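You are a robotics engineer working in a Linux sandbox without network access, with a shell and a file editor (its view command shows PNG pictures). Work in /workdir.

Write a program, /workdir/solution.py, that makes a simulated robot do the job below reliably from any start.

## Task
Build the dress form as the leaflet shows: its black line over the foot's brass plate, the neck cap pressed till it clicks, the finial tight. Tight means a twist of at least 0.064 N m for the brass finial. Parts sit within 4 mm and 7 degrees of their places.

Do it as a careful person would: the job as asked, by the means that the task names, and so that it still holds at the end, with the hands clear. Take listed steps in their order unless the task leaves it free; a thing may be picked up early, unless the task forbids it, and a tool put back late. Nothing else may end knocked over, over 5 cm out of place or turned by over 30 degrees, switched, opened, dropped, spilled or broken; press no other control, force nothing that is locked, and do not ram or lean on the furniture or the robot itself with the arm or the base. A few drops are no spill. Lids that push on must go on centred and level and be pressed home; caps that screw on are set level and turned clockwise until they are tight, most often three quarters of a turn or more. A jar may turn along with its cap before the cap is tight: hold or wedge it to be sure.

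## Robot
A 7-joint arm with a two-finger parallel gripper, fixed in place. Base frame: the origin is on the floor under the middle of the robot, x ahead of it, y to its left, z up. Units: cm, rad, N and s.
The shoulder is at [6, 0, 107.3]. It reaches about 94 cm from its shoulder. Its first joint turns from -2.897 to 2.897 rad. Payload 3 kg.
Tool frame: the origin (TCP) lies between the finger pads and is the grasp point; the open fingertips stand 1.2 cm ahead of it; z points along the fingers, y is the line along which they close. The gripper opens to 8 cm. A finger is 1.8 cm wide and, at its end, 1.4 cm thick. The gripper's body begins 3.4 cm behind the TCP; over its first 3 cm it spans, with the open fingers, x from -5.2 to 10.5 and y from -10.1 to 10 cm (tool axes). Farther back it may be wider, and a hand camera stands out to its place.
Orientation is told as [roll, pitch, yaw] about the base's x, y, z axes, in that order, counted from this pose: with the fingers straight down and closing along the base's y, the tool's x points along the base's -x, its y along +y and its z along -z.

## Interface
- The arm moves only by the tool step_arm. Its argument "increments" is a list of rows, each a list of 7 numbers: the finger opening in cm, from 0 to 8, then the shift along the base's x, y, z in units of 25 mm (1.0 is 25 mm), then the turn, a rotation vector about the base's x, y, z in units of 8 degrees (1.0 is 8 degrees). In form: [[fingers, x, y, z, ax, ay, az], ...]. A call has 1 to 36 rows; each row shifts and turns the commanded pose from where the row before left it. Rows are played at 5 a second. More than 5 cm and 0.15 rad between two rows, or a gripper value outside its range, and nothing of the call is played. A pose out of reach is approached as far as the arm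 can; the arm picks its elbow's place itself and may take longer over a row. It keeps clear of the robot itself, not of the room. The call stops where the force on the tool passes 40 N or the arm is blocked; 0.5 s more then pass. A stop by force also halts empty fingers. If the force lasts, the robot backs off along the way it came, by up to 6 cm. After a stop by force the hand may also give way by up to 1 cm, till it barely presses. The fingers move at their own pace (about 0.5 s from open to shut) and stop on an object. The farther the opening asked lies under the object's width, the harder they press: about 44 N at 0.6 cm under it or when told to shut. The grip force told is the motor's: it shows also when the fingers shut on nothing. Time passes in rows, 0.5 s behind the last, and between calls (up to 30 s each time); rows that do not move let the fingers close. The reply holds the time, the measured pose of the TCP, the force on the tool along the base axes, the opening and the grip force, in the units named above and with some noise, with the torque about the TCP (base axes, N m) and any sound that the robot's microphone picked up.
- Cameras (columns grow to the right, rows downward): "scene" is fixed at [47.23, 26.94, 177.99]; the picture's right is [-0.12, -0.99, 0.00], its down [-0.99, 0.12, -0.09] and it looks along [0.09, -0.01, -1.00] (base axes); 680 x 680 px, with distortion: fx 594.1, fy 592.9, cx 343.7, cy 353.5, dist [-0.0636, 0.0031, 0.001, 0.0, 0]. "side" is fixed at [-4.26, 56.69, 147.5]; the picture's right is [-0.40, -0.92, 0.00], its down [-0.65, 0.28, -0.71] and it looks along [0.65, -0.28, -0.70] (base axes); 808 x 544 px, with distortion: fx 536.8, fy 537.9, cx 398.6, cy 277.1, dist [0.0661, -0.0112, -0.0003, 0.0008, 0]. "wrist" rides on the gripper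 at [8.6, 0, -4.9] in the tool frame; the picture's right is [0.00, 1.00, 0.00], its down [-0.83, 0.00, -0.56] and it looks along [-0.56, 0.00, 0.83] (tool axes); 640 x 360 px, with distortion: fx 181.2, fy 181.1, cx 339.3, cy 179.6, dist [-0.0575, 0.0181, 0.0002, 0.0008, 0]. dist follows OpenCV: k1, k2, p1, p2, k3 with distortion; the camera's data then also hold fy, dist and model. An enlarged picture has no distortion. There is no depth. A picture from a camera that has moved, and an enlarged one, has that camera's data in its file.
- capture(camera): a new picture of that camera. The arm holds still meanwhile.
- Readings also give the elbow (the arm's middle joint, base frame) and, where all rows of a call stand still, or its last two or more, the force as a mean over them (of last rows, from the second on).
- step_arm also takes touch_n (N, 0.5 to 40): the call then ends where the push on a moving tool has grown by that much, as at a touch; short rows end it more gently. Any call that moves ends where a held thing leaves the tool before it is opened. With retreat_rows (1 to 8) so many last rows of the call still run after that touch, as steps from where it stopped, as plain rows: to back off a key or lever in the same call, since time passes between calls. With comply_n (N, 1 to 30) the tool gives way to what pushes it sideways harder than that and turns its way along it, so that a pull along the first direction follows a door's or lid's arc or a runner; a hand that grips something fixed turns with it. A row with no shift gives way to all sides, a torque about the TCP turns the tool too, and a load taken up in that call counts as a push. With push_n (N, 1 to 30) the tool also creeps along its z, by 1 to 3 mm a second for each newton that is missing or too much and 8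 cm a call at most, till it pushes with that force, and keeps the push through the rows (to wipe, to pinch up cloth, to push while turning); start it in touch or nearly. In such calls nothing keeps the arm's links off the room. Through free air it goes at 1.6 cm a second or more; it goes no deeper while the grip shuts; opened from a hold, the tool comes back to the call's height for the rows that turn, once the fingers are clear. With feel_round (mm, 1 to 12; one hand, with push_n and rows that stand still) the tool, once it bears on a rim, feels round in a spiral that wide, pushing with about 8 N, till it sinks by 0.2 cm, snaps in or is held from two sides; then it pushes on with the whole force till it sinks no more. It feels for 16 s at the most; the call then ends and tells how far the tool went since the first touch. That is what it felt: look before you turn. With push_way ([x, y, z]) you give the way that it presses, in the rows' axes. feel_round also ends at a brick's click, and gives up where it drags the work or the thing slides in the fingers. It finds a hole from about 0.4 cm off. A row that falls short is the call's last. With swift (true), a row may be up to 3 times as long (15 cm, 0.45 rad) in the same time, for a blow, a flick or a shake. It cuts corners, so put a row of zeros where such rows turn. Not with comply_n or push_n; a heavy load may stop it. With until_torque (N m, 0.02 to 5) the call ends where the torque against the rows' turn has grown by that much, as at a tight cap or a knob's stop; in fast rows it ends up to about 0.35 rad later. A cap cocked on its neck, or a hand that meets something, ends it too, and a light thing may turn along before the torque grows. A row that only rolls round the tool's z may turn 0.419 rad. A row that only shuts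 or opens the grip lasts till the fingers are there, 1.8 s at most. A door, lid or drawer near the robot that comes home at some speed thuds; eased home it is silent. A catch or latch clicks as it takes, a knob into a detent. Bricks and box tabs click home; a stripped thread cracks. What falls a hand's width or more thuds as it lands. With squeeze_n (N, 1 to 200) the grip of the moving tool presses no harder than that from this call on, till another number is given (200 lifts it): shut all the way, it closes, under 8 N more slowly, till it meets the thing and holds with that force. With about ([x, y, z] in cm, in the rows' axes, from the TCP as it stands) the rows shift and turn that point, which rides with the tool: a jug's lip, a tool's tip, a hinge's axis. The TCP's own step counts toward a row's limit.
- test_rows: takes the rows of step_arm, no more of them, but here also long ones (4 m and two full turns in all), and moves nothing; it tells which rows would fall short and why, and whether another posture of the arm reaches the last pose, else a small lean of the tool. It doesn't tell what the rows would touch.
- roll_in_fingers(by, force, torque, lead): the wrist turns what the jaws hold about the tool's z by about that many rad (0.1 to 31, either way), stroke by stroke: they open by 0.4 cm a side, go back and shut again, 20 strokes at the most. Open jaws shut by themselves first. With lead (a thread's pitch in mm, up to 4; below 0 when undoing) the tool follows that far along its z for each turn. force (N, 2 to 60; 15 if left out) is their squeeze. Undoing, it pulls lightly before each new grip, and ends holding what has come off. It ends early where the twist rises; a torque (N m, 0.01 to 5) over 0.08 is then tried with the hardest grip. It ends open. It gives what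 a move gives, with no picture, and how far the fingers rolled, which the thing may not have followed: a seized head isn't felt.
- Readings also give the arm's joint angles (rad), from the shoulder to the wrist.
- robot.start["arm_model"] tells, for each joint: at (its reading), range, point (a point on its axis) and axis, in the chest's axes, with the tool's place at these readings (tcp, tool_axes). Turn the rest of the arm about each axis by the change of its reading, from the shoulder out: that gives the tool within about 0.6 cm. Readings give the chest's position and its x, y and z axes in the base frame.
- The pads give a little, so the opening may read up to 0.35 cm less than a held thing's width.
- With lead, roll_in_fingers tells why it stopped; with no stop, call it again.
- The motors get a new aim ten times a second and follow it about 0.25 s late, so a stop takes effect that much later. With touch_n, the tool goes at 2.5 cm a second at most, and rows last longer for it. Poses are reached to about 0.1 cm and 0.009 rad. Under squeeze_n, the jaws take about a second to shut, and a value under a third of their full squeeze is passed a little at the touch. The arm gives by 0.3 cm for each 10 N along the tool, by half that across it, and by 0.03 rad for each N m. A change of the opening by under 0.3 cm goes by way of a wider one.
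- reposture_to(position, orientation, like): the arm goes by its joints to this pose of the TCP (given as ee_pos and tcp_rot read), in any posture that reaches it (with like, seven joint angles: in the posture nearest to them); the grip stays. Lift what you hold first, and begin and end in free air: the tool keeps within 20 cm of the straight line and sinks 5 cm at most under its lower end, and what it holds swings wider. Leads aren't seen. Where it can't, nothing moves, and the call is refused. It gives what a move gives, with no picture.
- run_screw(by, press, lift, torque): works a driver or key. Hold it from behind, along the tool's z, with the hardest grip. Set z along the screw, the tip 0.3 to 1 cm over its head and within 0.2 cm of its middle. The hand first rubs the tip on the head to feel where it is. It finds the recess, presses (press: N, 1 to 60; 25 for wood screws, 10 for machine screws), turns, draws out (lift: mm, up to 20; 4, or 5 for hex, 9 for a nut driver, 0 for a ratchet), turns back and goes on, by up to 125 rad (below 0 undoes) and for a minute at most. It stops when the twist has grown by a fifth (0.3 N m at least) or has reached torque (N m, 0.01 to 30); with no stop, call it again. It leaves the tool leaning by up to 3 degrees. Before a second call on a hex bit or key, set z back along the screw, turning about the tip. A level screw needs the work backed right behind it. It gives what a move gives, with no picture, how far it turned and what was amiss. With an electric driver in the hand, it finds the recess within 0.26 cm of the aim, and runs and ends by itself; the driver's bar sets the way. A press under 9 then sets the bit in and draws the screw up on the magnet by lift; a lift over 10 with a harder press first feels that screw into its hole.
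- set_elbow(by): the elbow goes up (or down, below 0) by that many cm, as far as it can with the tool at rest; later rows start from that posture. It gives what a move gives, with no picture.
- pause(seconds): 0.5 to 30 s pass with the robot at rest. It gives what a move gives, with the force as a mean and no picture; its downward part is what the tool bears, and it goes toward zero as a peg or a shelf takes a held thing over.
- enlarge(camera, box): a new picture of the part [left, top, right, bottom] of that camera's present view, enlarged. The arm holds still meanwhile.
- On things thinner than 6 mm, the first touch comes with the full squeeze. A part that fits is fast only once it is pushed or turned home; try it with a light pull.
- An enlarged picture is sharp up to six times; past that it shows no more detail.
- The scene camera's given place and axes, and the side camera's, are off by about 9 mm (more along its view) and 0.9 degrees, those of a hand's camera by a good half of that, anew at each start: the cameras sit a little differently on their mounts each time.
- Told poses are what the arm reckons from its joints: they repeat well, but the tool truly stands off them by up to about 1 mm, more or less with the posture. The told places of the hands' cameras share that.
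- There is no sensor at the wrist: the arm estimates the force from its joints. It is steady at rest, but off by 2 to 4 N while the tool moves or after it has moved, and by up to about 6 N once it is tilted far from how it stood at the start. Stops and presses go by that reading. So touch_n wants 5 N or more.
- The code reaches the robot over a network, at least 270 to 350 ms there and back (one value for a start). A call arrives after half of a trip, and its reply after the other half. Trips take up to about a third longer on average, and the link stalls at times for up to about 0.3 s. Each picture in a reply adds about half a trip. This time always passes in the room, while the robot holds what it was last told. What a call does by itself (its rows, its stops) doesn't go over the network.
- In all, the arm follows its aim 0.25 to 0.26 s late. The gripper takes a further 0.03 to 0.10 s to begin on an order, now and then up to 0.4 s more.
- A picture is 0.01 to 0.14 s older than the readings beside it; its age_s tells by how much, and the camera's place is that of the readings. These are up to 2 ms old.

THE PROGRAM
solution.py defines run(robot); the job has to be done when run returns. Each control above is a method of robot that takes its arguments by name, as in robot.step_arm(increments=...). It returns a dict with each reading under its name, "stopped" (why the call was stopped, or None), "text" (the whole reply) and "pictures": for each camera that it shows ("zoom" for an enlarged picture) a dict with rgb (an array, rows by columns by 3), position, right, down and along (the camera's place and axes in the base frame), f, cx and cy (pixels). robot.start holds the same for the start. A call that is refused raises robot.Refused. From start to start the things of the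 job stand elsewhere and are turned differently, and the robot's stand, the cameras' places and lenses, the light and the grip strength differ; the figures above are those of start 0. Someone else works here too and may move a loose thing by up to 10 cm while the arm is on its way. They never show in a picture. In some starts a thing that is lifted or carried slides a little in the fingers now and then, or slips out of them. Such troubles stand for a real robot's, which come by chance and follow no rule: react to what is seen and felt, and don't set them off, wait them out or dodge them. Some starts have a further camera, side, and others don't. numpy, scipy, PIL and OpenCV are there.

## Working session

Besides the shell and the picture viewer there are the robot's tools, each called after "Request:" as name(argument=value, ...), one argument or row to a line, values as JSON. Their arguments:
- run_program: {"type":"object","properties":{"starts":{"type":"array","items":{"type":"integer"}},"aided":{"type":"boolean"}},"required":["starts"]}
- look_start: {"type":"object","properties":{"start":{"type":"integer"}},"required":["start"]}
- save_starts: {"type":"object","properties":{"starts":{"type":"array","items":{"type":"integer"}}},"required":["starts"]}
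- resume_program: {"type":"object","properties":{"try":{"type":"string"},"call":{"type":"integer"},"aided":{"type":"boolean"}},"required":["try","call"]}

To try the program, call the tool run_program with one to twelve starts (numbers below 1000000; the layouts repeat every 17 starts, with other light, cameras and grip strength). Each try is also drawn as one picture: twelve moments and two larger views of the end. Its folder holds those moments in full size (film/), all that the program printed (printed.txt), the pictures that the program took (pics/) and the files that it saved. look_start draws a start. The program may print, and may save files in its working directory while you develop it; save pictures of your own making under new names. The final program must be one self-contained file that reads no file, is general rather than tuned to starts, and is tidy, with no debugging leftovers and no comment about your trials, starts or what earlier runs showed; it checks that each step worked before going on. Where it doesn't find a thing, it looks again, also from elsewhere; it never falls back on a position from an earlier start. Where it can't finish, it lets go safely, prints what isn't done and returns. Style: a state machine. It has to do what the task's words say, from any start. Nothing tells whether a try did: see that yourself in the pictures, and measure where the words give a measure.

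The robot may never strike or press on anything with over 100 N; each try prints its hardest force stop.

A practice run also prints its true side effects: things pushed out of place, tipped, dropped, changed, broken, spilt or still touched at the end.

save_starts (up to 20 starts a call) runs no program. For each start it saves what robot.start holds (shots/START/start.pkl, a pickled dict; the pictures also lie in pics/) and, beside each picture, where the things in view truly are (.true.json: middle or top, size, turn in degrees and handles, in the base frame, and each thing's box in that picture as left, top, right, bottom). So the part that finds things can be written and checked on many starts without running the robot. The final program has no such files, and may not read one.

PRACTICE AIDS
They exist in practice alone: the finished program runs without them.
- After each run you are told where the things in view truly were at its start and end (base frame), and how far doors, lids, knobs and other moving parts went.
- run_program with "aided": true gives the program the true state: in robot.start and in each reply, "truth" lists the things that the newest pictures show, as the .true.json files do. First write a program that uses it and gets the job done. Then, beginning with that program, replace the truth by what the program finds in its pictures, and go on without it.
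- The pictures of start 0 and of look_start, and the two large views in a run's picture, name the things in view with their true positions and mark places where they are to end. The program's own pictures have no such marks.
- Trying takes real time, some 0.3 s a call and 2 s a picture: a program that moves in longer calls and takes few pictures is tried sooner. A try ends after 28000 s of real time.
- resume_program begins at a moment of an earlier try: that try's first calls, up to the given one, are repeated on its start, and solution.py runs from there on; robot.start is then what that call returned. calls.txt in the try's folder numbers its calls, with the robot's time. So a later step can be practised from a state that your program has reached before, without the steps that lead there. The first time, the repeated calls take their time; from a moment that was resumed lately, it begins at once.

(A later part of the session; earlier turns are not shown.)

View /workdir/v/vw.png

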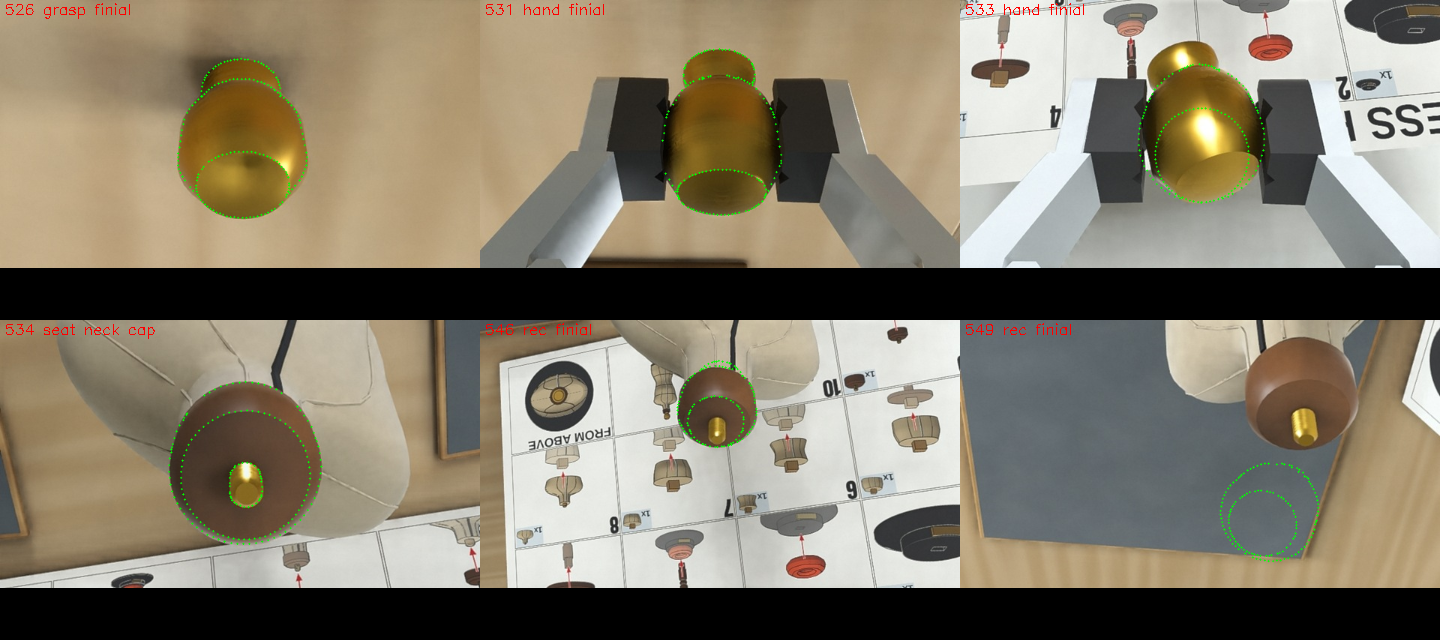

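```bash
cd /workdir && ls && wc -l src/* && cat mk.sh && diff -r src src_bak9
```

```text
b1.pkl
b2.pkl
bundle.py
core.py
data.py
devlib.py
devv.py
e1.py
e2.py
e3.py
ed.py
exp1.py
exp2.py
exp3.py
exp4.py
exp5.py
exp6.py
exp7.py
final_033.py
final_040.py
hooks.txt
mk.sh
mont.py
mshots.py
o1.txt
o2.txt
off
old_dev.py
ov.py
ov2.py
ovset.py
pics
pv.py
qs.py
rect.py
rep.py
runs
shapes0.py
shots
solution.py
src
src_bak1
src_bak2
src_bak3
src_bak4
src_bak5
src_bak6
src_bak7
src_bak8
src_bak9
start0
t0.py
t1.py
t10.py
t11.py
t12.py
t13.py
t14.py
t15.py
t16.py
t17.py
t18.py
t19.pkl
t19.py
t2.py
t20.py
t21.py
t22.py
t23.py
t24.py
t25.py
t26.py
t27.py
t28.py
t3.py
t30.py
t31.py
t32.py
t33.py
t34.py
t35.py
t36.py
t37.py
t38.py
t39.py
t4.py
t40.py
t41.py
t42.py
t43.py
t44.py
t45.py
t46.py
t47.py
t48.py
t49.py
t5.py
t50.py
t51.py
t52.py
t53.py
t54.py
t55.py
t6.py
t7.py
t8.py
t9.py
t_b1.py
t_b2.py
t_fit0.py
top_truth.pkl
v
viz.py
vw.py
worlds.pkl
   100 src/a_head.py
   143 src/b_solids.py
   156 src/c_parts.py
   173 src/d_fit.py
   298 src/e_find.py
   375 src/f_plan.py
   154 src/g_hand.py
   616 src/h_states.py
   134 src/z_dev.py
  2149 total
cd /workdir; cat src/[a-y]_*.py > core.py
if [ "$1" = dev ]; then cat core.py src/z_dev.py > solution.py; fi
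if [ "$1" = final ]; then cp core.py solution.py; fi
if [ "$1" = resume ]; then python - "$2" "$3" <<'EOP'
import sys,pickle,base64
st=pickle.load(open('runs/%s/dev.pkl'%sys.argv[1],'rb'))[1]; c=int(sys.argv[2])
open('solution.py','w').write(open('core.py').read()+open('src/z_dev.py').read().replace('#RESUME','_RESUME=(%d,%r)'%(c,base64.b64encode(st[c]).decode())))
EOP
fi
if [ "$1" = drops ]; then cat core.py src/z_dev.py | sed "s/^#DROPS/_DROPS=$2/" > solution.py; fi
if [ -n "$HOOKS" ]; then sed -i "s/^#HOOKS/_HOOKS=$HOOKS/" solution.py; fi
diff -r src/f_plan.py src_bak9/f_plan.py
256,257c256,257
< def grips_of(part, frame, askew=False):
<     """Ways to grip the part at its holds as it stands or lies, from above or aslant. Askew, a tenon is pinched by its corners."""
---
> def grips_of(part, frame):
>     """Ways to grip the part at its holds as it stands or lies, from above or aslant."""
260,264c260,263
<         square = len(hold.widths) > 1
<         yaws = [yaw for yaw in range(0, 360, 15) if askew == (square and yaw % 90 != 0)]
<         for yaw, pitch in itertools.product(yaws, range(-hold.swing, hold.swing + 1, 6 if down else 12)):
<             across_x, slant = square and yaw % 180 != 0, min(abs(pitch), 90) * DEG
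<             width = np.abs(heading(yaw * DEG))[1::-1] @ hold.widths if square else hold.widths[0]
---
>         for yaw, pitch in itertools.product(range(0, 360, 15 if len(hold.widths) == 1 else 90),
>                                             range(-hold.swing, hold.swing + 1, 6 if down else 12)):
>             across_x, slant = len(hold.widths) > 1 and yaw % 180 != 0, min(abs(pitch), 90) * DEG
>             width = hold.widths[0 if across_x else -1]
272,273c271,272
<                 yield Grip(inverse(frame) @ tool, width, cost, pinch=askew)
<                 yield Grip(inverse(frame) @ tool, width, cost + 2, 0.9, pinch=askew)
---
>                 yield Grip(inverse(frame) @ tool, width, cost)
>                 yield Grip(inverse(frame) @ tool, width, cost + 2, 0.9)
358,360d356
<     def unhandy(shift):
<         return max(abs(flat_distance(cloud.mean(axis=0) + shift, ARM_ROOT) - 62) - 12, 0)
< 
362,363c358,360
<         moved = cloud + SWEEP * way
<         return unhandy(SWEEP * way) - min(room.tree.query(moved)[0].min(), 3) - room.tree.query(moved.mean(axis=0) + 14 * EZ)[0]
---
>         middle = cloud.mean(axis=0) + SWEEP * way
>         free = min(room.tree.query(cloud + SWEEP * way)[0].min(), 3) + room.tree.query(middle + 14 * EZ)[0]
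>         return max(abs(flat_distance(middle, ARM_ROOT) - 62) - 12, 0) - free
365,366c362
<     ways = [way for way in map(heading, np.arange(16) * np.pi / 8) if unhandy(SWEEP * way) <= max(unhandy(0) + 0.5, 6)]
<     for way in sorted(ways, key=crowding):
---
>     for way in sorted(map(heading, np.arange(16) * np.pi / 8), key=crowding):
diff -r src/h_states.py src_bak9/h_states.py
6c6
<                            "REFIND PRESS SCREW TAKE_OFF VERIFY STRAIGHTEN RECOVER GIVE_UP FINISH END")
---
>                            "REFIND PRESS SCREW VERIFY STRAIGHTEN RECOVER GIVE_UP FINISH END")
18c18
<         self.built, self.awkward, self.fastened, self.spun, self.straight = [], [], set(), False, False
---
>         self.built, self.awkward, self.fastened, self.straight = [], [], set(), False
223,224d222
<         if not is_down(frames[0]):
<             choices.append((True, functools.partial(grips_of, askew=True), 40))
383,384d380
<         if part is FINIAL and self.spun and proud > 0.45:
<             return State.TAKE_OFF
387,388d382
<         if part is SHOULDER:
<             self.fastened.discard(CAP)
421c415
<         A cap that is on its section stays on it, and is pressed again once the section is back.
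---
>         A cap that is on its section stays on it.
498c492
<         if hand.tool[2, 3] > resting[2, 3] + (0.19 if part is FINIAL else 0.45) or not felt or not self.still_held():
---
>         if hand.tool[2, 3] > resting[2, 3] + 0.45 or not felt or not self.still_held():
535c529
<             self.spun = not self.hand.screw(8, self.TIGHT)
---
>             tight = self.hand.screw(8, self.TIGHT)
537c531
<             if not self.spun:
---
>             if tight:
543,549d536
< 
<     def take_off(self):
<         """The finial has spun without going down: it is put aside, and the cap is pressed before it goes on again."""
<         self.spun, self.awkward = False, [FINIAL]
<         self.fastened.discard(CAP)
<         self.doubt_top()
<         return State.CHOOSE
diff -r src/z_dev.py src_bak9/z_dev.py
95,108d94
< _HOOKS=()
< #HOOKS
< def _hook(b,state):
<     p=b.robot.start['pictures']['scene']['position']
<     _HOOKS=[h for k,h in dict(globals()['_HOOKS']).items() if np.abs(np.array(k.split('_'),float)-p[:2]).max()<0.08]
<     if 'nopress' in _HOOKS and state is State.PRESS and not _D.get('skipped'):
<         _D['skipped']=True; b.fastened.add(CAP); _log('HOOK press skipped, clicked so far:',b.hand.clicked); return State.INSPECT
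<     if 'miss' in _HOOKS and state is State.SEAT and b.part is FINIAL and b.visits[state,FINIAL]==_D.get('missat',0):
<         seats=b.seats; b.seats=lambda p:[shifted(s,0.42*EX) for s in seats(p)]; _log('HOOK finial aimed aside')
<         try: return b.step(state)
<         finally: del b.seats
<     if 'rebuild' in _HOOKS and state is State.PLAN and b.part is FINIAL and not _D.get('rebuilt'):
<         _D['rebuilt']=True; b.awkward=[SHOULDER]; b.map.forget(CAP); b.built=b.built[:-2]; _log('HOOK rebuild'); return State.CHOOSE
<     return b.step(state)
116c102
<         b.grip=g and Grip(g['tool'],g['width'],g['cost']); g and vars(b.grip).update(g); vars(b).setdefault('refound',False); vars(b).setdefault('spun',False); state=State[name]; _D['calls']=_RESUME[0]+1
---
>         b.grip=g and Grip(g['tool'],g['width'],g['cost']); g and vars(b.grip).update(g); vars(b).setdefault('refound',False); state=State[name]; _D['calls']=_RESUME[0]+1
128c114
<             state=_hook(b,state)
---
>             state=b.step(state)
```

```bash
cd /workdir && cat src/h_states.py
```

```text
# ---------------------------------------------------------------- the state machine

State = enum.Enum("State", "START SEEK CALIBRATE CHOOSE INSPECT PLAN SWEEP MAKE_ROOM GRASP CARRY PUT_ASIDE SEAT "
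                           "REFIND PRESS SCREW TAKE_OFF VERIFY STRAIGHTEN RECOVER GIVE_UP FINISH END")


class Builder:
    """Has a method for each state, which does that step, checks it and gives the next state."""
    PATIENCE = 16
    TIGHT = 0.1

    def __init__(self, robot):
        self.robot, self.hand, self.map = robot, Hand(robot), Map()
        scene = robot.start["pictures"]["scene"]
        self.middle = View(scene).ground([scene["cx"], scene["cy"]], TABLE)
        self.built, self.awkward, self.fastened, self.spun, self.straight = [], [], set(), False, False
        self.part, self.grip, self.goal, self.holding, self.staging = FOOT, None, None, False, False
        self.last_place, self.searches, self.false_finds, self.failed_grips, self.refound = self.middle, 0, [], [], False
        self.haunts = collections.defaultdict(list)
        self.visits = collections.Counter()

    def step(self, state):
        self.visits[state, self.part] += 1
        if self.visits[state, self.part] > self.PATIENCE:
            return State.GIVE_UP
        try:
            return getattr(self, state.name.lower())()
        except (Setback, self.robot.Refused) as trouble:
            print(f"{self.part.name}, {state.name.lower()}: {trouble}")
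            return {State.GIVE_UP: State.FINISH, State.FINISH: State.END}.get(state, State.RECOVER)

    # ---- going about and looking

    def room(self, *without):
        return Room(self.hand.arm, self.map.places(*without))

    def load(self):
        return apply(inverse(self.grip.tool), self.part.shape.cloud) if self.holding else None

    def travel(self, goal):
        load = self.load()
        way = self.room().route(cleared(self.hand.tool, load), cleared(goal, load), max(self.hand.opening, self.hand.asked), load)
        if way is None:
            raise Setback("no clear way")
        self.hand.cruise(way)
        if not np.allclose(way[-1], goal):
            self.hand.move([goal])

    def go_high(self, azimuth, radius, pitch=0.0):
        self.travel(pose(around_root(azimuth, radius, OVER_ALL), tool_rot(azimuth, pitch)))

    def view_of(self, thing, frame, margin):
        view = self.hand.look(apply(frame, thing.shape.cloud), margin)
        view.covers += [(other.shape, place) for other, place in self.map.places(thing, LEAFLET, *BOARDS).items()
                        if flat_distance(place[:3, 3], frame[:3, 3]) < 25]
        if thing is SHOULDER and CAP in self.fastened:
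            view.covers.append((CAP.shape, frame @ pose((CAP.seat - SHOULDER.seat) * EZ)))
        if self.holding and thing is not self.part:
            view.covers.append((self.part.shape, view.tool @ inverse(self.grip.tool)))
        return view

    def go_to_see(self, thing, frame, earlier, distance):
        """Goes where the camera sees the thing well, from a side that differs from the earlier views'."""
        middle = apply(frame, thing.shape.middle)
        sights = [unit(middle - view.eye) for view in earlier]
        line_seen = thing.line is None or any(abs(sight @ frame[:3, 1]) > 0.4 for sight in sights)

        def cost(viewpoint):
            tool, sight = viewpoint
            sameness = sum(max(70 * DEG - abs(wrap(np.arctan2(*sight[:2]) - np.arctan2(*old[:2]))), 0) for old in sights)
            way = np.linalg.norm((tool - self.hand.tool)[:3, 3]) / 30
            way += abs(yaw_and_lean(tool)[0] - yaw_and_lean(self.hand.tool)[0]) / 4
            edge_on = 0 if line_seen else max(0.55 - abs(sight @ frame[:3, 1]), 0)
            return 4 * sameness + way + 8 * edge_on + 4 * abs(sight[2] + 0.72) + np.linalg.norm(tool[:3, 3] - middle) / 10

        if not self.holding:
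            self.hand.asked = 8.0
        for more in (0, 10, 20):
            viewpoints = self.room(thing).viewpoints(middle, distance + more, self.load())
            if viewpoints:
                return self.travel(min(viewpoints, key=cost)[0])
        raise Setback(f"no place from which to see the {thing.name}")

    def examine(self, thing, reach):
        """Measures the thing, within reach of its place on the map, from two sides or more. Tells whether it is there."""
        frame, views = self.map[thing], []
        for count in range(1, 5):
            self.go_to_see(thing, frame, views, 11 if reach < 5 else 24)
            views.append(self.view_of(thing, frame, reach + 0.5))
            score, found = recognise(thing, frame, views[::-1], reach)
            sure = score > 0.69 - 0.035 * count
            if score > PLAUSIBLE:
                frame, reach = found, 1.0
                if thing.line is not None:
                    frame, margin = rightway(thing, frame, views)
                    sure &= margin > 0.8
            if count > 1 and (sure or score < PLAUSIBLE):
                break
        if sure:
            self.map.measure(thing, frame)
        return sure

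    def views_of_form(self, parts, middle, margin):
        views = []
        for _ in range(2):
            self.go_to_see(middle, self.map[middle], views, 20 + margin)
            views.append(self.hand.look(np.concatenate([apply(self.map[part], part.shape.cloud) for part in parts]), margin))
        return views

    def follow_form(self):
        """Measures the form's upper end as a whole. Tells whether it has left its place; if so, the map follows."""
        parts, foot = self.built[-4:], self.map[FOOT]
        score, frame = find_form(parts, foot, self.views_of_form(parts, parts[-1], 8))
        top = apply(frame, (0, 0, self.part.seat))
        if score < PLAUSIBLE or flat_distance(top, self.map[self.part][:3, 3]) < 0.7:
            return False
        self.map.measured.update({part: frame @ upright(part.seat * EZ, self.misturn(part))
                                  for part in filter(self.on_form, PARTS)})
        return True

    def look_in_hand(self):
        if not self.still_held():
            raise Setback("it has left the fingers")
        view = self.view_of(self.part, self.hand.tool @ inverse(self.grip.tool), 1.0)
        score, held = in_hand(self.part, inverse(self.grip.tool), view)
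        if score > PLAUSIBLE:
            self.grip.tool = inverse(held)
        elif not self.grip.pinch:
            self.grip.pinch = self.staging = True
            raise Setback("it does not show rightly in the fingers")

    def overview(self):
        """An overview from a place that the present search has not used yet, and whether the scene camera took it."""
        count, self.searches = self.searches % 8, self.searches + 1
        self.false_finds = self.false_finds if count else []
        azimuth = azimuth_of(self.middle)
        if count in (0, 2):
            self.go_high(azimuth - (90 - 12 * count) * DEG, 35)
            tiles = [self.robot.enlarge(camera="scene", box=[left, top, left + 236, top + 236])["pictures"]["zoom"]
                     for left, top in itertools.product((0, 222, 444), repeat=2)]
            return Overview(tiles, self.middle, 64, told_camera(tiles[0])), True
        spot = self.last_place if count == 1 else around_root(azimuth + (0, -22, 22, -40, 40)[count - 3] * DEG, 64, TABLE)
        self.hand.asked = 8.0
        self.go_high(azimuth_of(spot), np.clip(flat_distance(spot, ARM_ROOT) - 6, 35, 62), 12 * DEG)
        tiles = [self.hand.enlarge([left, top, left + 160, top + 90])
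                 for left, top in itertools.product((190, 330), (60, 135, 210))]
        return Overview([picture for picture, _ in tiles], spot, 30, tiles[0][1] @ self.hand.mount), False

    # ---- where parts are to go

    def misturn(self, part):
        """How far a keyed part is turned from the foot's front."""
        return wrap(part.turns * (yaw_of(self.map[part]) - yaw_of(self.map[FOOT]))) / max(part.turns, 1)

    def base(self):
        return [thing for thing in self.built if thing is not CUSHION][-1]

    def next_part(self):
        return next((part for part in PARTS if part not in self.built), None)

    def seats(self, part):
        """The part's poses on the form as it stands."""
        base = self.base()
        yaw = yaw_of(self.map[FOOT]) + self.misturn(base) - np.clip(self.misturn(base), -DEG, DEG)
        axis = apply(self.map[base], (0, 0, base.shape.high[2] - 1))
        spot = [axis[0], axis[1], self.map[base][2, 3] + part.seat - base.seat]
        return [upright(spot, yaw + spin) for spin in np.linspace(0, 2 * np.pi, part.turns or 24, endpoint=False)]

    def on_form(self, part):
        """Whether one of the upper parts is about as high as its seat, which it can only be on the form."""
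        return part in self.map and part.seat > 5 and -2 < self.map[part][2, 3] - TABLE - part.seat < PROUD.get(part, 0) + 0.4

    def sits(self, part):
        offset = inverse(self.seats(part)[0]) @ self.map[part]
        if part in PROUD and abs(offset[2, 3]) < 0.45:
            return True
        turned = abs(self.misturn(part) - self.misturn(self.base())) if part.turns else 0
        return (np.hypot(*offset[:2, 3]) < 0.3 and abs(offset[2, 3]) < PROUD.get(part, 0) + 0.25
                and tilt_of(offset) < 7 * DEG and turned < 10 * DEG)

    def to_axis(self, frame):
        """The level shift that brings a pose onto the foot's axis."""
        return (self.map[FOOT] - frame)[:3, 3] * [1, 1, 0]

    def astray(self, part):
        """How much farther a part on the form stands from the foot's axis than the play of the joints explains."""
        return np.linalg.norm(self.to_axis(self.map[part])) - 0.25 - 0.008 * part.seat

    def place_foot(self, frame):
        """Puts the foot on the map, with all that is built on it."""
        move = frame @ inverse(self.map[FOOT])
        self.map.measured.update({part: move @ self.map[part] for part in self.built[1:]})
        self.map.measure(FOOT, frame)

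    def spare_spots(self, part):
        """The roomiest handy spots of the boards."""
        others, foot = self.room(part, *BOARDS).tree, self.map[FOOT][:3, 3]

        def merit(spot):
            radius = flat_distance(spot, ARM_ROOT)
            room = min(others.query(spot + 5 * EZ)[0], 14) + min(flat_distance(spot, foot), 24) / 2
            return room - abs(radius - 58) / 4 - max(radius - 68, 0)

        ticks = np.linspace(-1, 1, 9) * (12 - part.shape.radius)
        spots = [apply(self.map[board], (x, y, 0)) * [1, 1, 0] + (TABLE + BOARD_TOP) * EZ
                 for board in BOARDS if board in self.map for x in ticks for y in ticks]
        return sorted((spot for spot in spots if others.query(spot + 2 * EZ)[0] > part.shape.radius + 1.5), key=merit)[-2:]

    def goals_for(self, part, staging):
        """Gives for a grip the costs and poses in which the part may be let go: on a spare spot if staging, else on its seat."""
        if staging:
            return functools.partial(set_downs, part, spots=self.spare_spots(part))
        return lambda grip: [(0, seat) for seat in self.seats(part)]

    def grip_in(self, room):
        """The best grip on the part, if there is any; the part's pose as that grip takes it; and whether it is for staging."""
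        part, frames = self.part, [self.map[self.part]]
        if part is POST and is_down(frames[0]):
            frames.append(frames[0] @ POST_END_FOR_END)
        choices = [(True, grips_of, 6 if part is POST else 2), (True, pinches_of, 30)]
        if not is_down(frames[0]):
            choices.append((True, functools.partial(grips_of, askew=True), 40))
        if not self.staging and len(frames) == 1:
            choices.insert(0, (False, grips_of, 0))
        best, result = np.inf, (None, frames[0], self.staging)
        for (staging, ways, detour), frame in itertools.product(choices, frames):
            if best > detour + 2:
                cost, grip = best_grip(room, part, frame, self.goals_for(part, staging), self.failed_grips, ways)
                if cost + detour < best:
                    best, result = cost + detour, (grip, frame, staging)
        return result

    def hemmed_in(self):
        """The parts that the growing form will make hard to fetch."""
        places, result = self.map.places(), []
        for part in PARTS:
            frame = places.pop(part, None)
            if part not in (CUSHION, POST) and frame is not None:
                later = best_grip(Room(self.hand.arm, places), part, frame, self.goals_for(part, False))[0]
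                if later > 3 and later > best_grip(self.room(part), part, frame, self.goals_for(part, True))[0] + 0.5:
                    result.append(part)
            places[part] = self.seats(part)[0]
        return result

    def doubt_top(self):
        """Has the form's top part measured again before anything more is put on it."""
        self.built = self.built[:-1] or self.built

    # ---- the fingers

    def still_held(self):
        return self.holding and self.hand.opening > self.grip.width / 3

    def release(self):
        self.hand.open(self.grip.opening)
        if self.holding:
            self.map.measured[self.part] = self.hand.tool @ inverse(self.grip.tool)
        self.holding = False
        self.hand.move([backed_off(self.hand.tool)], 1.5)

    def reach_over(self, part, height, opening, lean=np.zeros(3)):
        """Brings the open fingers down along the form to this height of the part on its top; gives that pose."""
        frame, widths = self.map[part], HOLDS[part][0].widths
        yaw = azimuth_of(frame[:3, 3]) + WRIST_MIDDLE
        yaw += wrap(2 * (yaw_of(frame) - yaw)) / 2 if len(widths) > 1 else 0
        tool = pose(apply(frame, (0, 0, height)), turn(lean) @ tool_rot(yaw))
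        self.grip, self.hand.asked = Grip(inverse(frame) @ tool, widths[-1], 0), opening
        self.travel(backed_off(tool))
        self.hand.close_in(tool, -tool[:3, 2])
        return tool

    def clasp(self):
        self.hand.shut(12 if self.part is CUSHION else 40)
        give = self.grip.width / 2 if self.grip.pinch else 1.0 if self.part is CUSHION else 0.5
        if not -give < self.hand.opening - self.grip.width < 0.3:
            raise Setback("the fingers did not shut on it rightly")

    # ---- the states

    def start(self):
        self.hand.move([pose(around_root(azimuth_of(self.hand.tool[:3, 3]), 38, 112), self.hand.tool[:3, :3])])
        return State.SEEK

    def seek(self):
        """Takes one overview and looks in it for the part, and for all else that is not where the map has it."""
        overview, from_scene = self.overview()
        register = self.map.seen if from_scene else self.map.measured
        if from_scene:
            register.update(overview.leaflet())
            boards = overview.boards()
            register.update(boards if len(boards) >= sum(board in self.map for board in BOARDS) else {})
        missing = [thing for thing in [FOOT, *PARTS] if thing not in self.map]
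< truncated lines 295-314 >
...self.map and self.searches < 3):
            return State.SEEK
        return State.CALIBRATE if self.part is FOOT else State.INSPECT

    def calibrate(self):
        """Measures the foot from all round, which also tells how the wrist camera truly sits.

        If a form that stands off the foot's axis has not been moved as a whole, it leans.
        """
        hand, before = self.hand, self.map[FOOT]
        self.go_high(azimuth_of(before[:3, 3]), max(flat_distance(before[:3, 3], ARM_ROOT) - 20, 35))
        reach = 11 if self.built else 5
        views = [self.view_of(FOOT, before, reach)]
        score, frame = recognise(FOOT, before, views, reach)
        if self.built and (score < PLAUSIBLE or flat_distance(frame[:3, 3], before[:3, 3]) < 0.5):
            return State.STRAIGHTEN
        if score < PLAUSIBLE:
            self.map.forget(FOOT)
            raise Setback("it is not where it was seen")
        for distance in (24, 11, 11, 22, 11, 11):
            self.place_foot(frame)
            self.go_to_see(FOOT, frame, views[1:], distance)
            views.append(self.view_of(FOOT, frame, 2))
            frame = upright(frame[:3, 3] * [1, 1, 0] + TABLE * EZ, plate_side(frame, views))
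            frame, hand.mount = calibrate(FOOT.shape, frame, views, hand.told_mount, hand.mount)
        if support(FOOT.shape, frame, views, 0.12).min() < PLAUSIBLE:
            hand.mount = hand.told_mount
            raise Setback("its views do not agree")
        self.place_foot(frame @ upright((0, 0, 0), plate_turn(frame, views)))
        if not self.built:
            self.built, self.searches = [FOOT], 0
            self.awkward = self.hemmed_in()
        return State.CHOOSE

    def choose(self):
        if not self.built:
            self.part = FOOT
            return State.CALIBRATE if FOOT in self.map else State.SEEK
        if self.next_part() is None:
            return State.VERIFY
        self.staging = bool(self.awkward)
        self.part = self.awkward[0] if self.staging else self.next_part()
        return State.INSPECT if self.part in self.map else State.SEEK

    def inspect(self):
        """Measures the part, and goes on by where it is: still to be fetched, to be fastened, or in its place."""
        part, frame = self.part, self.map[self.part]
        found = self.examine(part, 2.5)
        if not found and self.on_form(part) and self.follow_form():
            found = self.examine(part, 2.5)
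        if not found:
            self.map.forget(part)
        if any(self.astray(other) > 0 for other in filter(self.on_form, PARTS)):
            return State.CALIBRATE
        if not found:
            if self.searches:
                self.false_finds.append(frame)
            else:
                self.last_place = frame[:3, 3]
            if part is POST and not self.haunts[POST]:
                self.map.forget(HOLDER)
            raise Setback("it is not where it was thought to be")
        self.searches, self.false_finds = 0, []
        if self.staging or part is not self.next_part() or not self.sits(part):
            self.fastened.discard(part)
            return State.PLAN
        proud = self.map[part][2, 3] - self.seats(part)[0][2, 3]
        if part is CAP and CAP not in self.fastened and (self.visits[State.PRESS, CAP] < 3 or proud > 0.1):
            return State.PRESS
        if part is FINIAL and self.spun and proud > 0.45:
            return State.TAKE_OFF
        if part is FINIAL and (FINIAL not in self.fastened or proud > 0.25):
            return State.SCREW
        if part is SHOULDER:
            self.fastened.discard(CAP)
        self.built.append(part)
        return State.CHOOSE

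    def plan(self):
        """Chooses a grip that takes the part to its seat, or else to a spot where it can be gripped anew."""
        self.grip, self.map.measured[self.part], self.staging = self.grip_in(self.room(self.part))
        if self.grip is not None:
            return State.GRASP
        if self.part not in self.awkward:
            return State.SWEEP
        self.awkward.remove(self.part)
        return State.CHOOSE

    def sweep(self):
        """Pushes a part that cannot be gripped out into the open."""
        hand, part, frame = self.hand, self.part, self.map[self.part]
        way, start = best_sweep(self.room(part), apply(frame, part.shape.cloud))
        if way is None or self.on_form(part) or self.visits[State.SWEEP, part] % 3 == 0:
            return State.MAKE_ROOM
        hand.asked = 0.0
        self.travel(backed_off(start))
        if hand.creep(start, -start[:3, 2], 0.25):
            raise Setback("the fingers met something")
        hand.creep(shifted(start, SWEEP * way), -way, 0.35)
        end = shifted(hand.tool, -0.6 * way)
        self.map.measured[part] = shifted(frame, (end - start)[:3, 3])
        hand.move([end, backed_off(end)], 1.5)
        return State.CHOOSE

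    def make_room(self):
        """Has what is in the hand's way put aside: a neighbour, or as little of the form as will do.

        A cap that is on its section stays on it, and is pressed again once the section is back.
        """
        neighbours = [[other] for other in self.map.places(self.part, POST, *self.built) if other in PARTS]
        upper_ends = [self.built[:kept:-1] for kept in range(len(self.built) - 2, 1, -1)]
        for others in neighbours + upper_ends:
            if self.grip_in(self.room(self.part, *others))[0] is not None:
                self.awkward = [*others, self.part]
                if CAP in others and CAP in self.built:
                    self.awkward.remove(CAP)
                    self.map.forget(CAP)
                self.built = [thing for thing in self.built if thing not in others]
                break
        return State.CHOOSE

    def grasp(self):
        hand, part, grip, frame = self.hand, self.part, self.grip, self.map[self.part]
        hand.asked = grip.opening
        self.failed_grips.append(frame @ grip.tool)
        self.travel(backed_off(frame @ grip.tool))
        view = self.view_of(part, frame, 1.0)
        frame = fit(part.shape, frame, [view], [0.05, 0.05, 0.03, 0.01, 0.01, 0.02], 0.15)
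        if support(part.shape, frame, [view])[0] < PLAUSIBLE:
            self.failed_grips.pop()
            raise Setback("it is no longer where it was measured")
        tool = frame @ grip.tool
        hand.move([backed_off(tool, 3.0)])
        if hand.creep(tool, -tool[:3, 2], 0.25) and np.linalg.norm((hand.tool - tool)[:3, 3]) > 0.3:
            if lowest(hand.tool, finger_blocks(grip.opening)).min() > TABLE + BOARD_TOP + 0.2:
                raise Setback("the fingers met something")
            hand.move([shifted(hand.tool, 0.15 * EZ)])
            grip.tool = inverse(frame) @ hand.tool
        self.clasp()
        self.holding, self.failed_grips = True, []
        self.haunts[part] = [self.seats(part)[0], frame] * 2
        self.map.forget(part)
        hand.move([shifted(hand.tool, (ENTRY[part] + 1.5) * EZ)], 0.8)
        return State.CARRY

    def carry(self):
        self.look_in_hand()
        cost, self.goal = best_release(self.room(), self.grip, self.goals_for(self.part, self.staging)(self.grip))
        if cost == np.inf:
            self.staging = True
            return State.CARRY
        self.travel(arrival(self.goal @ self.grip.tool))
        return State.PUT_ASIDE if self.staging else State.SEAT

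    def put_aside(self):
        self.look_in_hand()
        tool, hangs = self.goal @ self.grip.tool, apply(self.goal, self.part.shape.cloud)[:, 2].min() > TABLE + BOARD_TOP + 0.05
        self.hand.move([shifted(tool, 4 * EZ), shifted(tool, (3 if self.grip.pinch else 1) * EZ)], 1.5)
        self.hand.creep(tool if hangs else shifted(tool, -1.2 * EZ))
        self.release()
        self.awkward = [part for part in self.awkward if part is not self.part]
        return State.CHOOSE

    def seat(self):
        """Lowers the part onto the form; aslant towards the foot's axis, so that the play of the joints does not add up."""
        hand, part, base = self.hand, self.part, self.base()
        self.look_in_hand()
        view = self.view_of(base, self.map[base], 1.0)
        frame = fit(base.shape, self.map[base], [view], [0.15, 0.15, 0.1, 0.003, 0.003, 0.02], 0.2)
        if support(base.shape, frame, [view])[0] > PLAUSIBLE:
            self.map.measured[base] = shifted(frame, (self.map[base] - frame)[2, 3] * EZ)
        elif not self.refound:
            return State.REFIND
        self.goal, self.refound = min(self.seats(part), key=lambda seat: angle_between(seat, self.goal)), False
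        way = EZ if part in PROUD else unit(EZ - self.to_axis(self.goal).clip(-0.2, 0.2) / ENTRY[part])
        entry = shifted(self.goal @ self.grip.tool, ENTRY[part] * EZ)
        resting, hover = shifted(entry, (PROUD.get(part, 0) - ENTRY[part]) * way), shifted(entry, 0.35 * way)
        hand.move([shifted(hover, 2.5 * EZ)])
        hand.close_in(hover)
        hand.clicked = False
        felt = hand.creep(shifted(resting, -0.5 * way), way, 0.06 if part is CAP else 0.12)
        for options in ({}, {"feel_round": 4}):
            if hand.tool[2, 3] > resting[2, 3] + 0.17 and self.still_held():
                hand.press(10, **options)
        if hand.tool[2, 3] > resting[2, 3] + (0.19 if part is FINIAL else 0.45) or not felt or not self.still_held():
            if self.still_held() and self.visits[State.SEAT, part] % 3 == 0:
                self.staging = True
                self.doubt_top()
            raise Setback("it did not go onto its seat")
        aside = self.to_axis(hand.tool @ inverse(self.grip.tool))
        if np.linalg.norm(aside) > 0.2 and self.on_form(base):
            hand.move([shifted(hand.tool, aside)])
        self.release()
        return State.INSPECT

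    def refind(self):
        """The form's top does not show where it was measured. Unless it does from elsewhere, the held part is put aside."""
        base, before = self.base(), self.map[self.base()]
        self.refound = self.examine(base, 2.5) and np.linalg.norm((self.map[base] - before)[:3, 3]) < 0.4
        if base is FOOT:
            self.map.measured[FOOT] = before
        if not self.refound:
            self.built, self.staging = self.built[:self.built.index(base)], True
        return State.CARRY

    def press(self):
        """Presses the cap home in one firm push, with the fingertips on both sides of its stud."""
        tool = self.reach_over(CAP, 2.9, 1.1)
        for force in (24, 30):
            self.hand.press(force)
            if self.hand.tool[2, 3] < tool[2, 3] - 1.2:
                raise Setback("it was not felt")
            if self.hand.clicked:
                self.fastened.add(CAP)
                break
        self.hand.move([backed_off(tool)], 1.5)
        return State.INSPECT

    def screw(self):
        tool = self.reach_over(FINIAL, 1.7, 4.5)
        for _ in range(8):
            self.spun = not self.hand.screw(8, self.TIGHT)
            tool[2, 3] = self.hand.tool[2, 3]
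            if not self.spun:
                self.fastened.add(FINIAL)
                break
            self.hand.move([tool])
        self.release()
        return State.INSPECT

    def take_off(self):
        """The finial has spun without going down: it is put aside, and the cap is pressed before it goes on again."""
        self.spun, self.awkward = False, [FINIAL]
        self.fastened.discard(CAP)
        self.doubt_top()
        return State.CHOOSE

    def verify(self):
        """Measures how far each oval part of the finished form is turned from the brass plate."""
        keyed = [SHOULDER, BUST, WAIST, HIP, PLATE]
        views = self.views_of_form(keyed, BUST, 0.5)
        for part in keyed:
            self.map.measured[part] = turned_in_form(part, self.map.places(), views)
        self.straight = max(abs(self.misturn(part)) for part in keyed) < min(3 + self.visits[State.STRAIGHTEN, FINIAL], 6) * DEG
        return State.FINISH if self.straight else State.STRAIGHTEN

    def straighten(self):
        """Leads the form upright by its top.

        Tightening the finial winds up the play of all joints; dying swings leave each of them near its middle.
        """
        root, form = apply(self.map[FOOT], (0, 0, CUSHION.seat)), list(filter(self.on_form, PARTS))
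        lean = np.cross(EZ, unit(self.map[max(form, key=self.astray)][:3, 3] - root))
        homes = {part: upright(root + np.linalg.norm(self.map[part][:3, 3] - root) * EZ, yaw_of(self.map[part])) for part in form}
        self.map.measured.update({part: twisted(home, np.r_[0, 0, 0, lean], root) for part, home in homes.items()})
        top = min(form[-1], CAP, key=PARTS.index)
        self.reach_over(top, HOLDS[top][0].floor + 1.5, HOLDS[top][0].widths[-1] + 2.2, lean)
        self.clasp()
        for swing in np.array([13.5, -10.5, 7.5, -3.5, 3, 1]) * DEG - self.misturn(SHOULDER) if FINIAL in self.fastened else [0]:
            self.hand.move([homes[top] @ upright((0, 0, 0), swing) @ self.grip.tool], 0.5)
        self.release()
        self.map.measured.update(homes)
        self.built = [part for part in self.built if part is not self.part]
        return State.CHOOSE

    def recover(self):
        """Gets the hand clear, and goes on with the part if it is still held, or else from the start of its step."""
        if self.still_held():
            self.hand.move([shifted(self.hand.tool, 3 * EZ)], 1.0)
            return State.CARRY
        if self.holding:
            self.holding, self.last_place = False, self.hand.tool[:3, 3]
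            self.doubt_top()
        self.hand.open(max(self.hand.opening, self.grip.opening if self.grip else 0))
        if self.hand.tool[2, 3] < OVER_ALL - 1:
            self.hand.play(between(self.hand.tool, backed_off(self.hand.tool), 1.5))
        return State.CHOOSE

    def give_up(self):
        """Tells what is not done, and sets a held part down: on a free spot if it can, else where it is."""
        undone = [f"the {part.name}" for part in PARTS if part not in self.built]
        print("Not done:", ", ".join(undone + ["the check of the black line over the brass plate"]))
        if self.still_held():
            cost, goal = best_release(self.room(), self.grip, self.goals_for(self.part, True)(self.grip))
            if cost < np.inf:
                with contextlib.suppress(Setback):
                    self.travel(shifted(goal @ self.grip.tool, 4 * EZ))
            self.hand.creep(shifted(self.hand.tool, (TABLE - self.hand.tool[2, 3]) * EZ))
            self.release()
        self.holding = False
        return State.FINISH

    def finish(self):
        self.go_high(azimuth_of(self.hand.tool[:3, 3]), 35)
        if self.straight:
            print("The dress form is built.")
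        return State.END


def run(robot):
    builder, state = Builder(robot), State.START
    while state is not State.END:
        state = builder.step(state)
```

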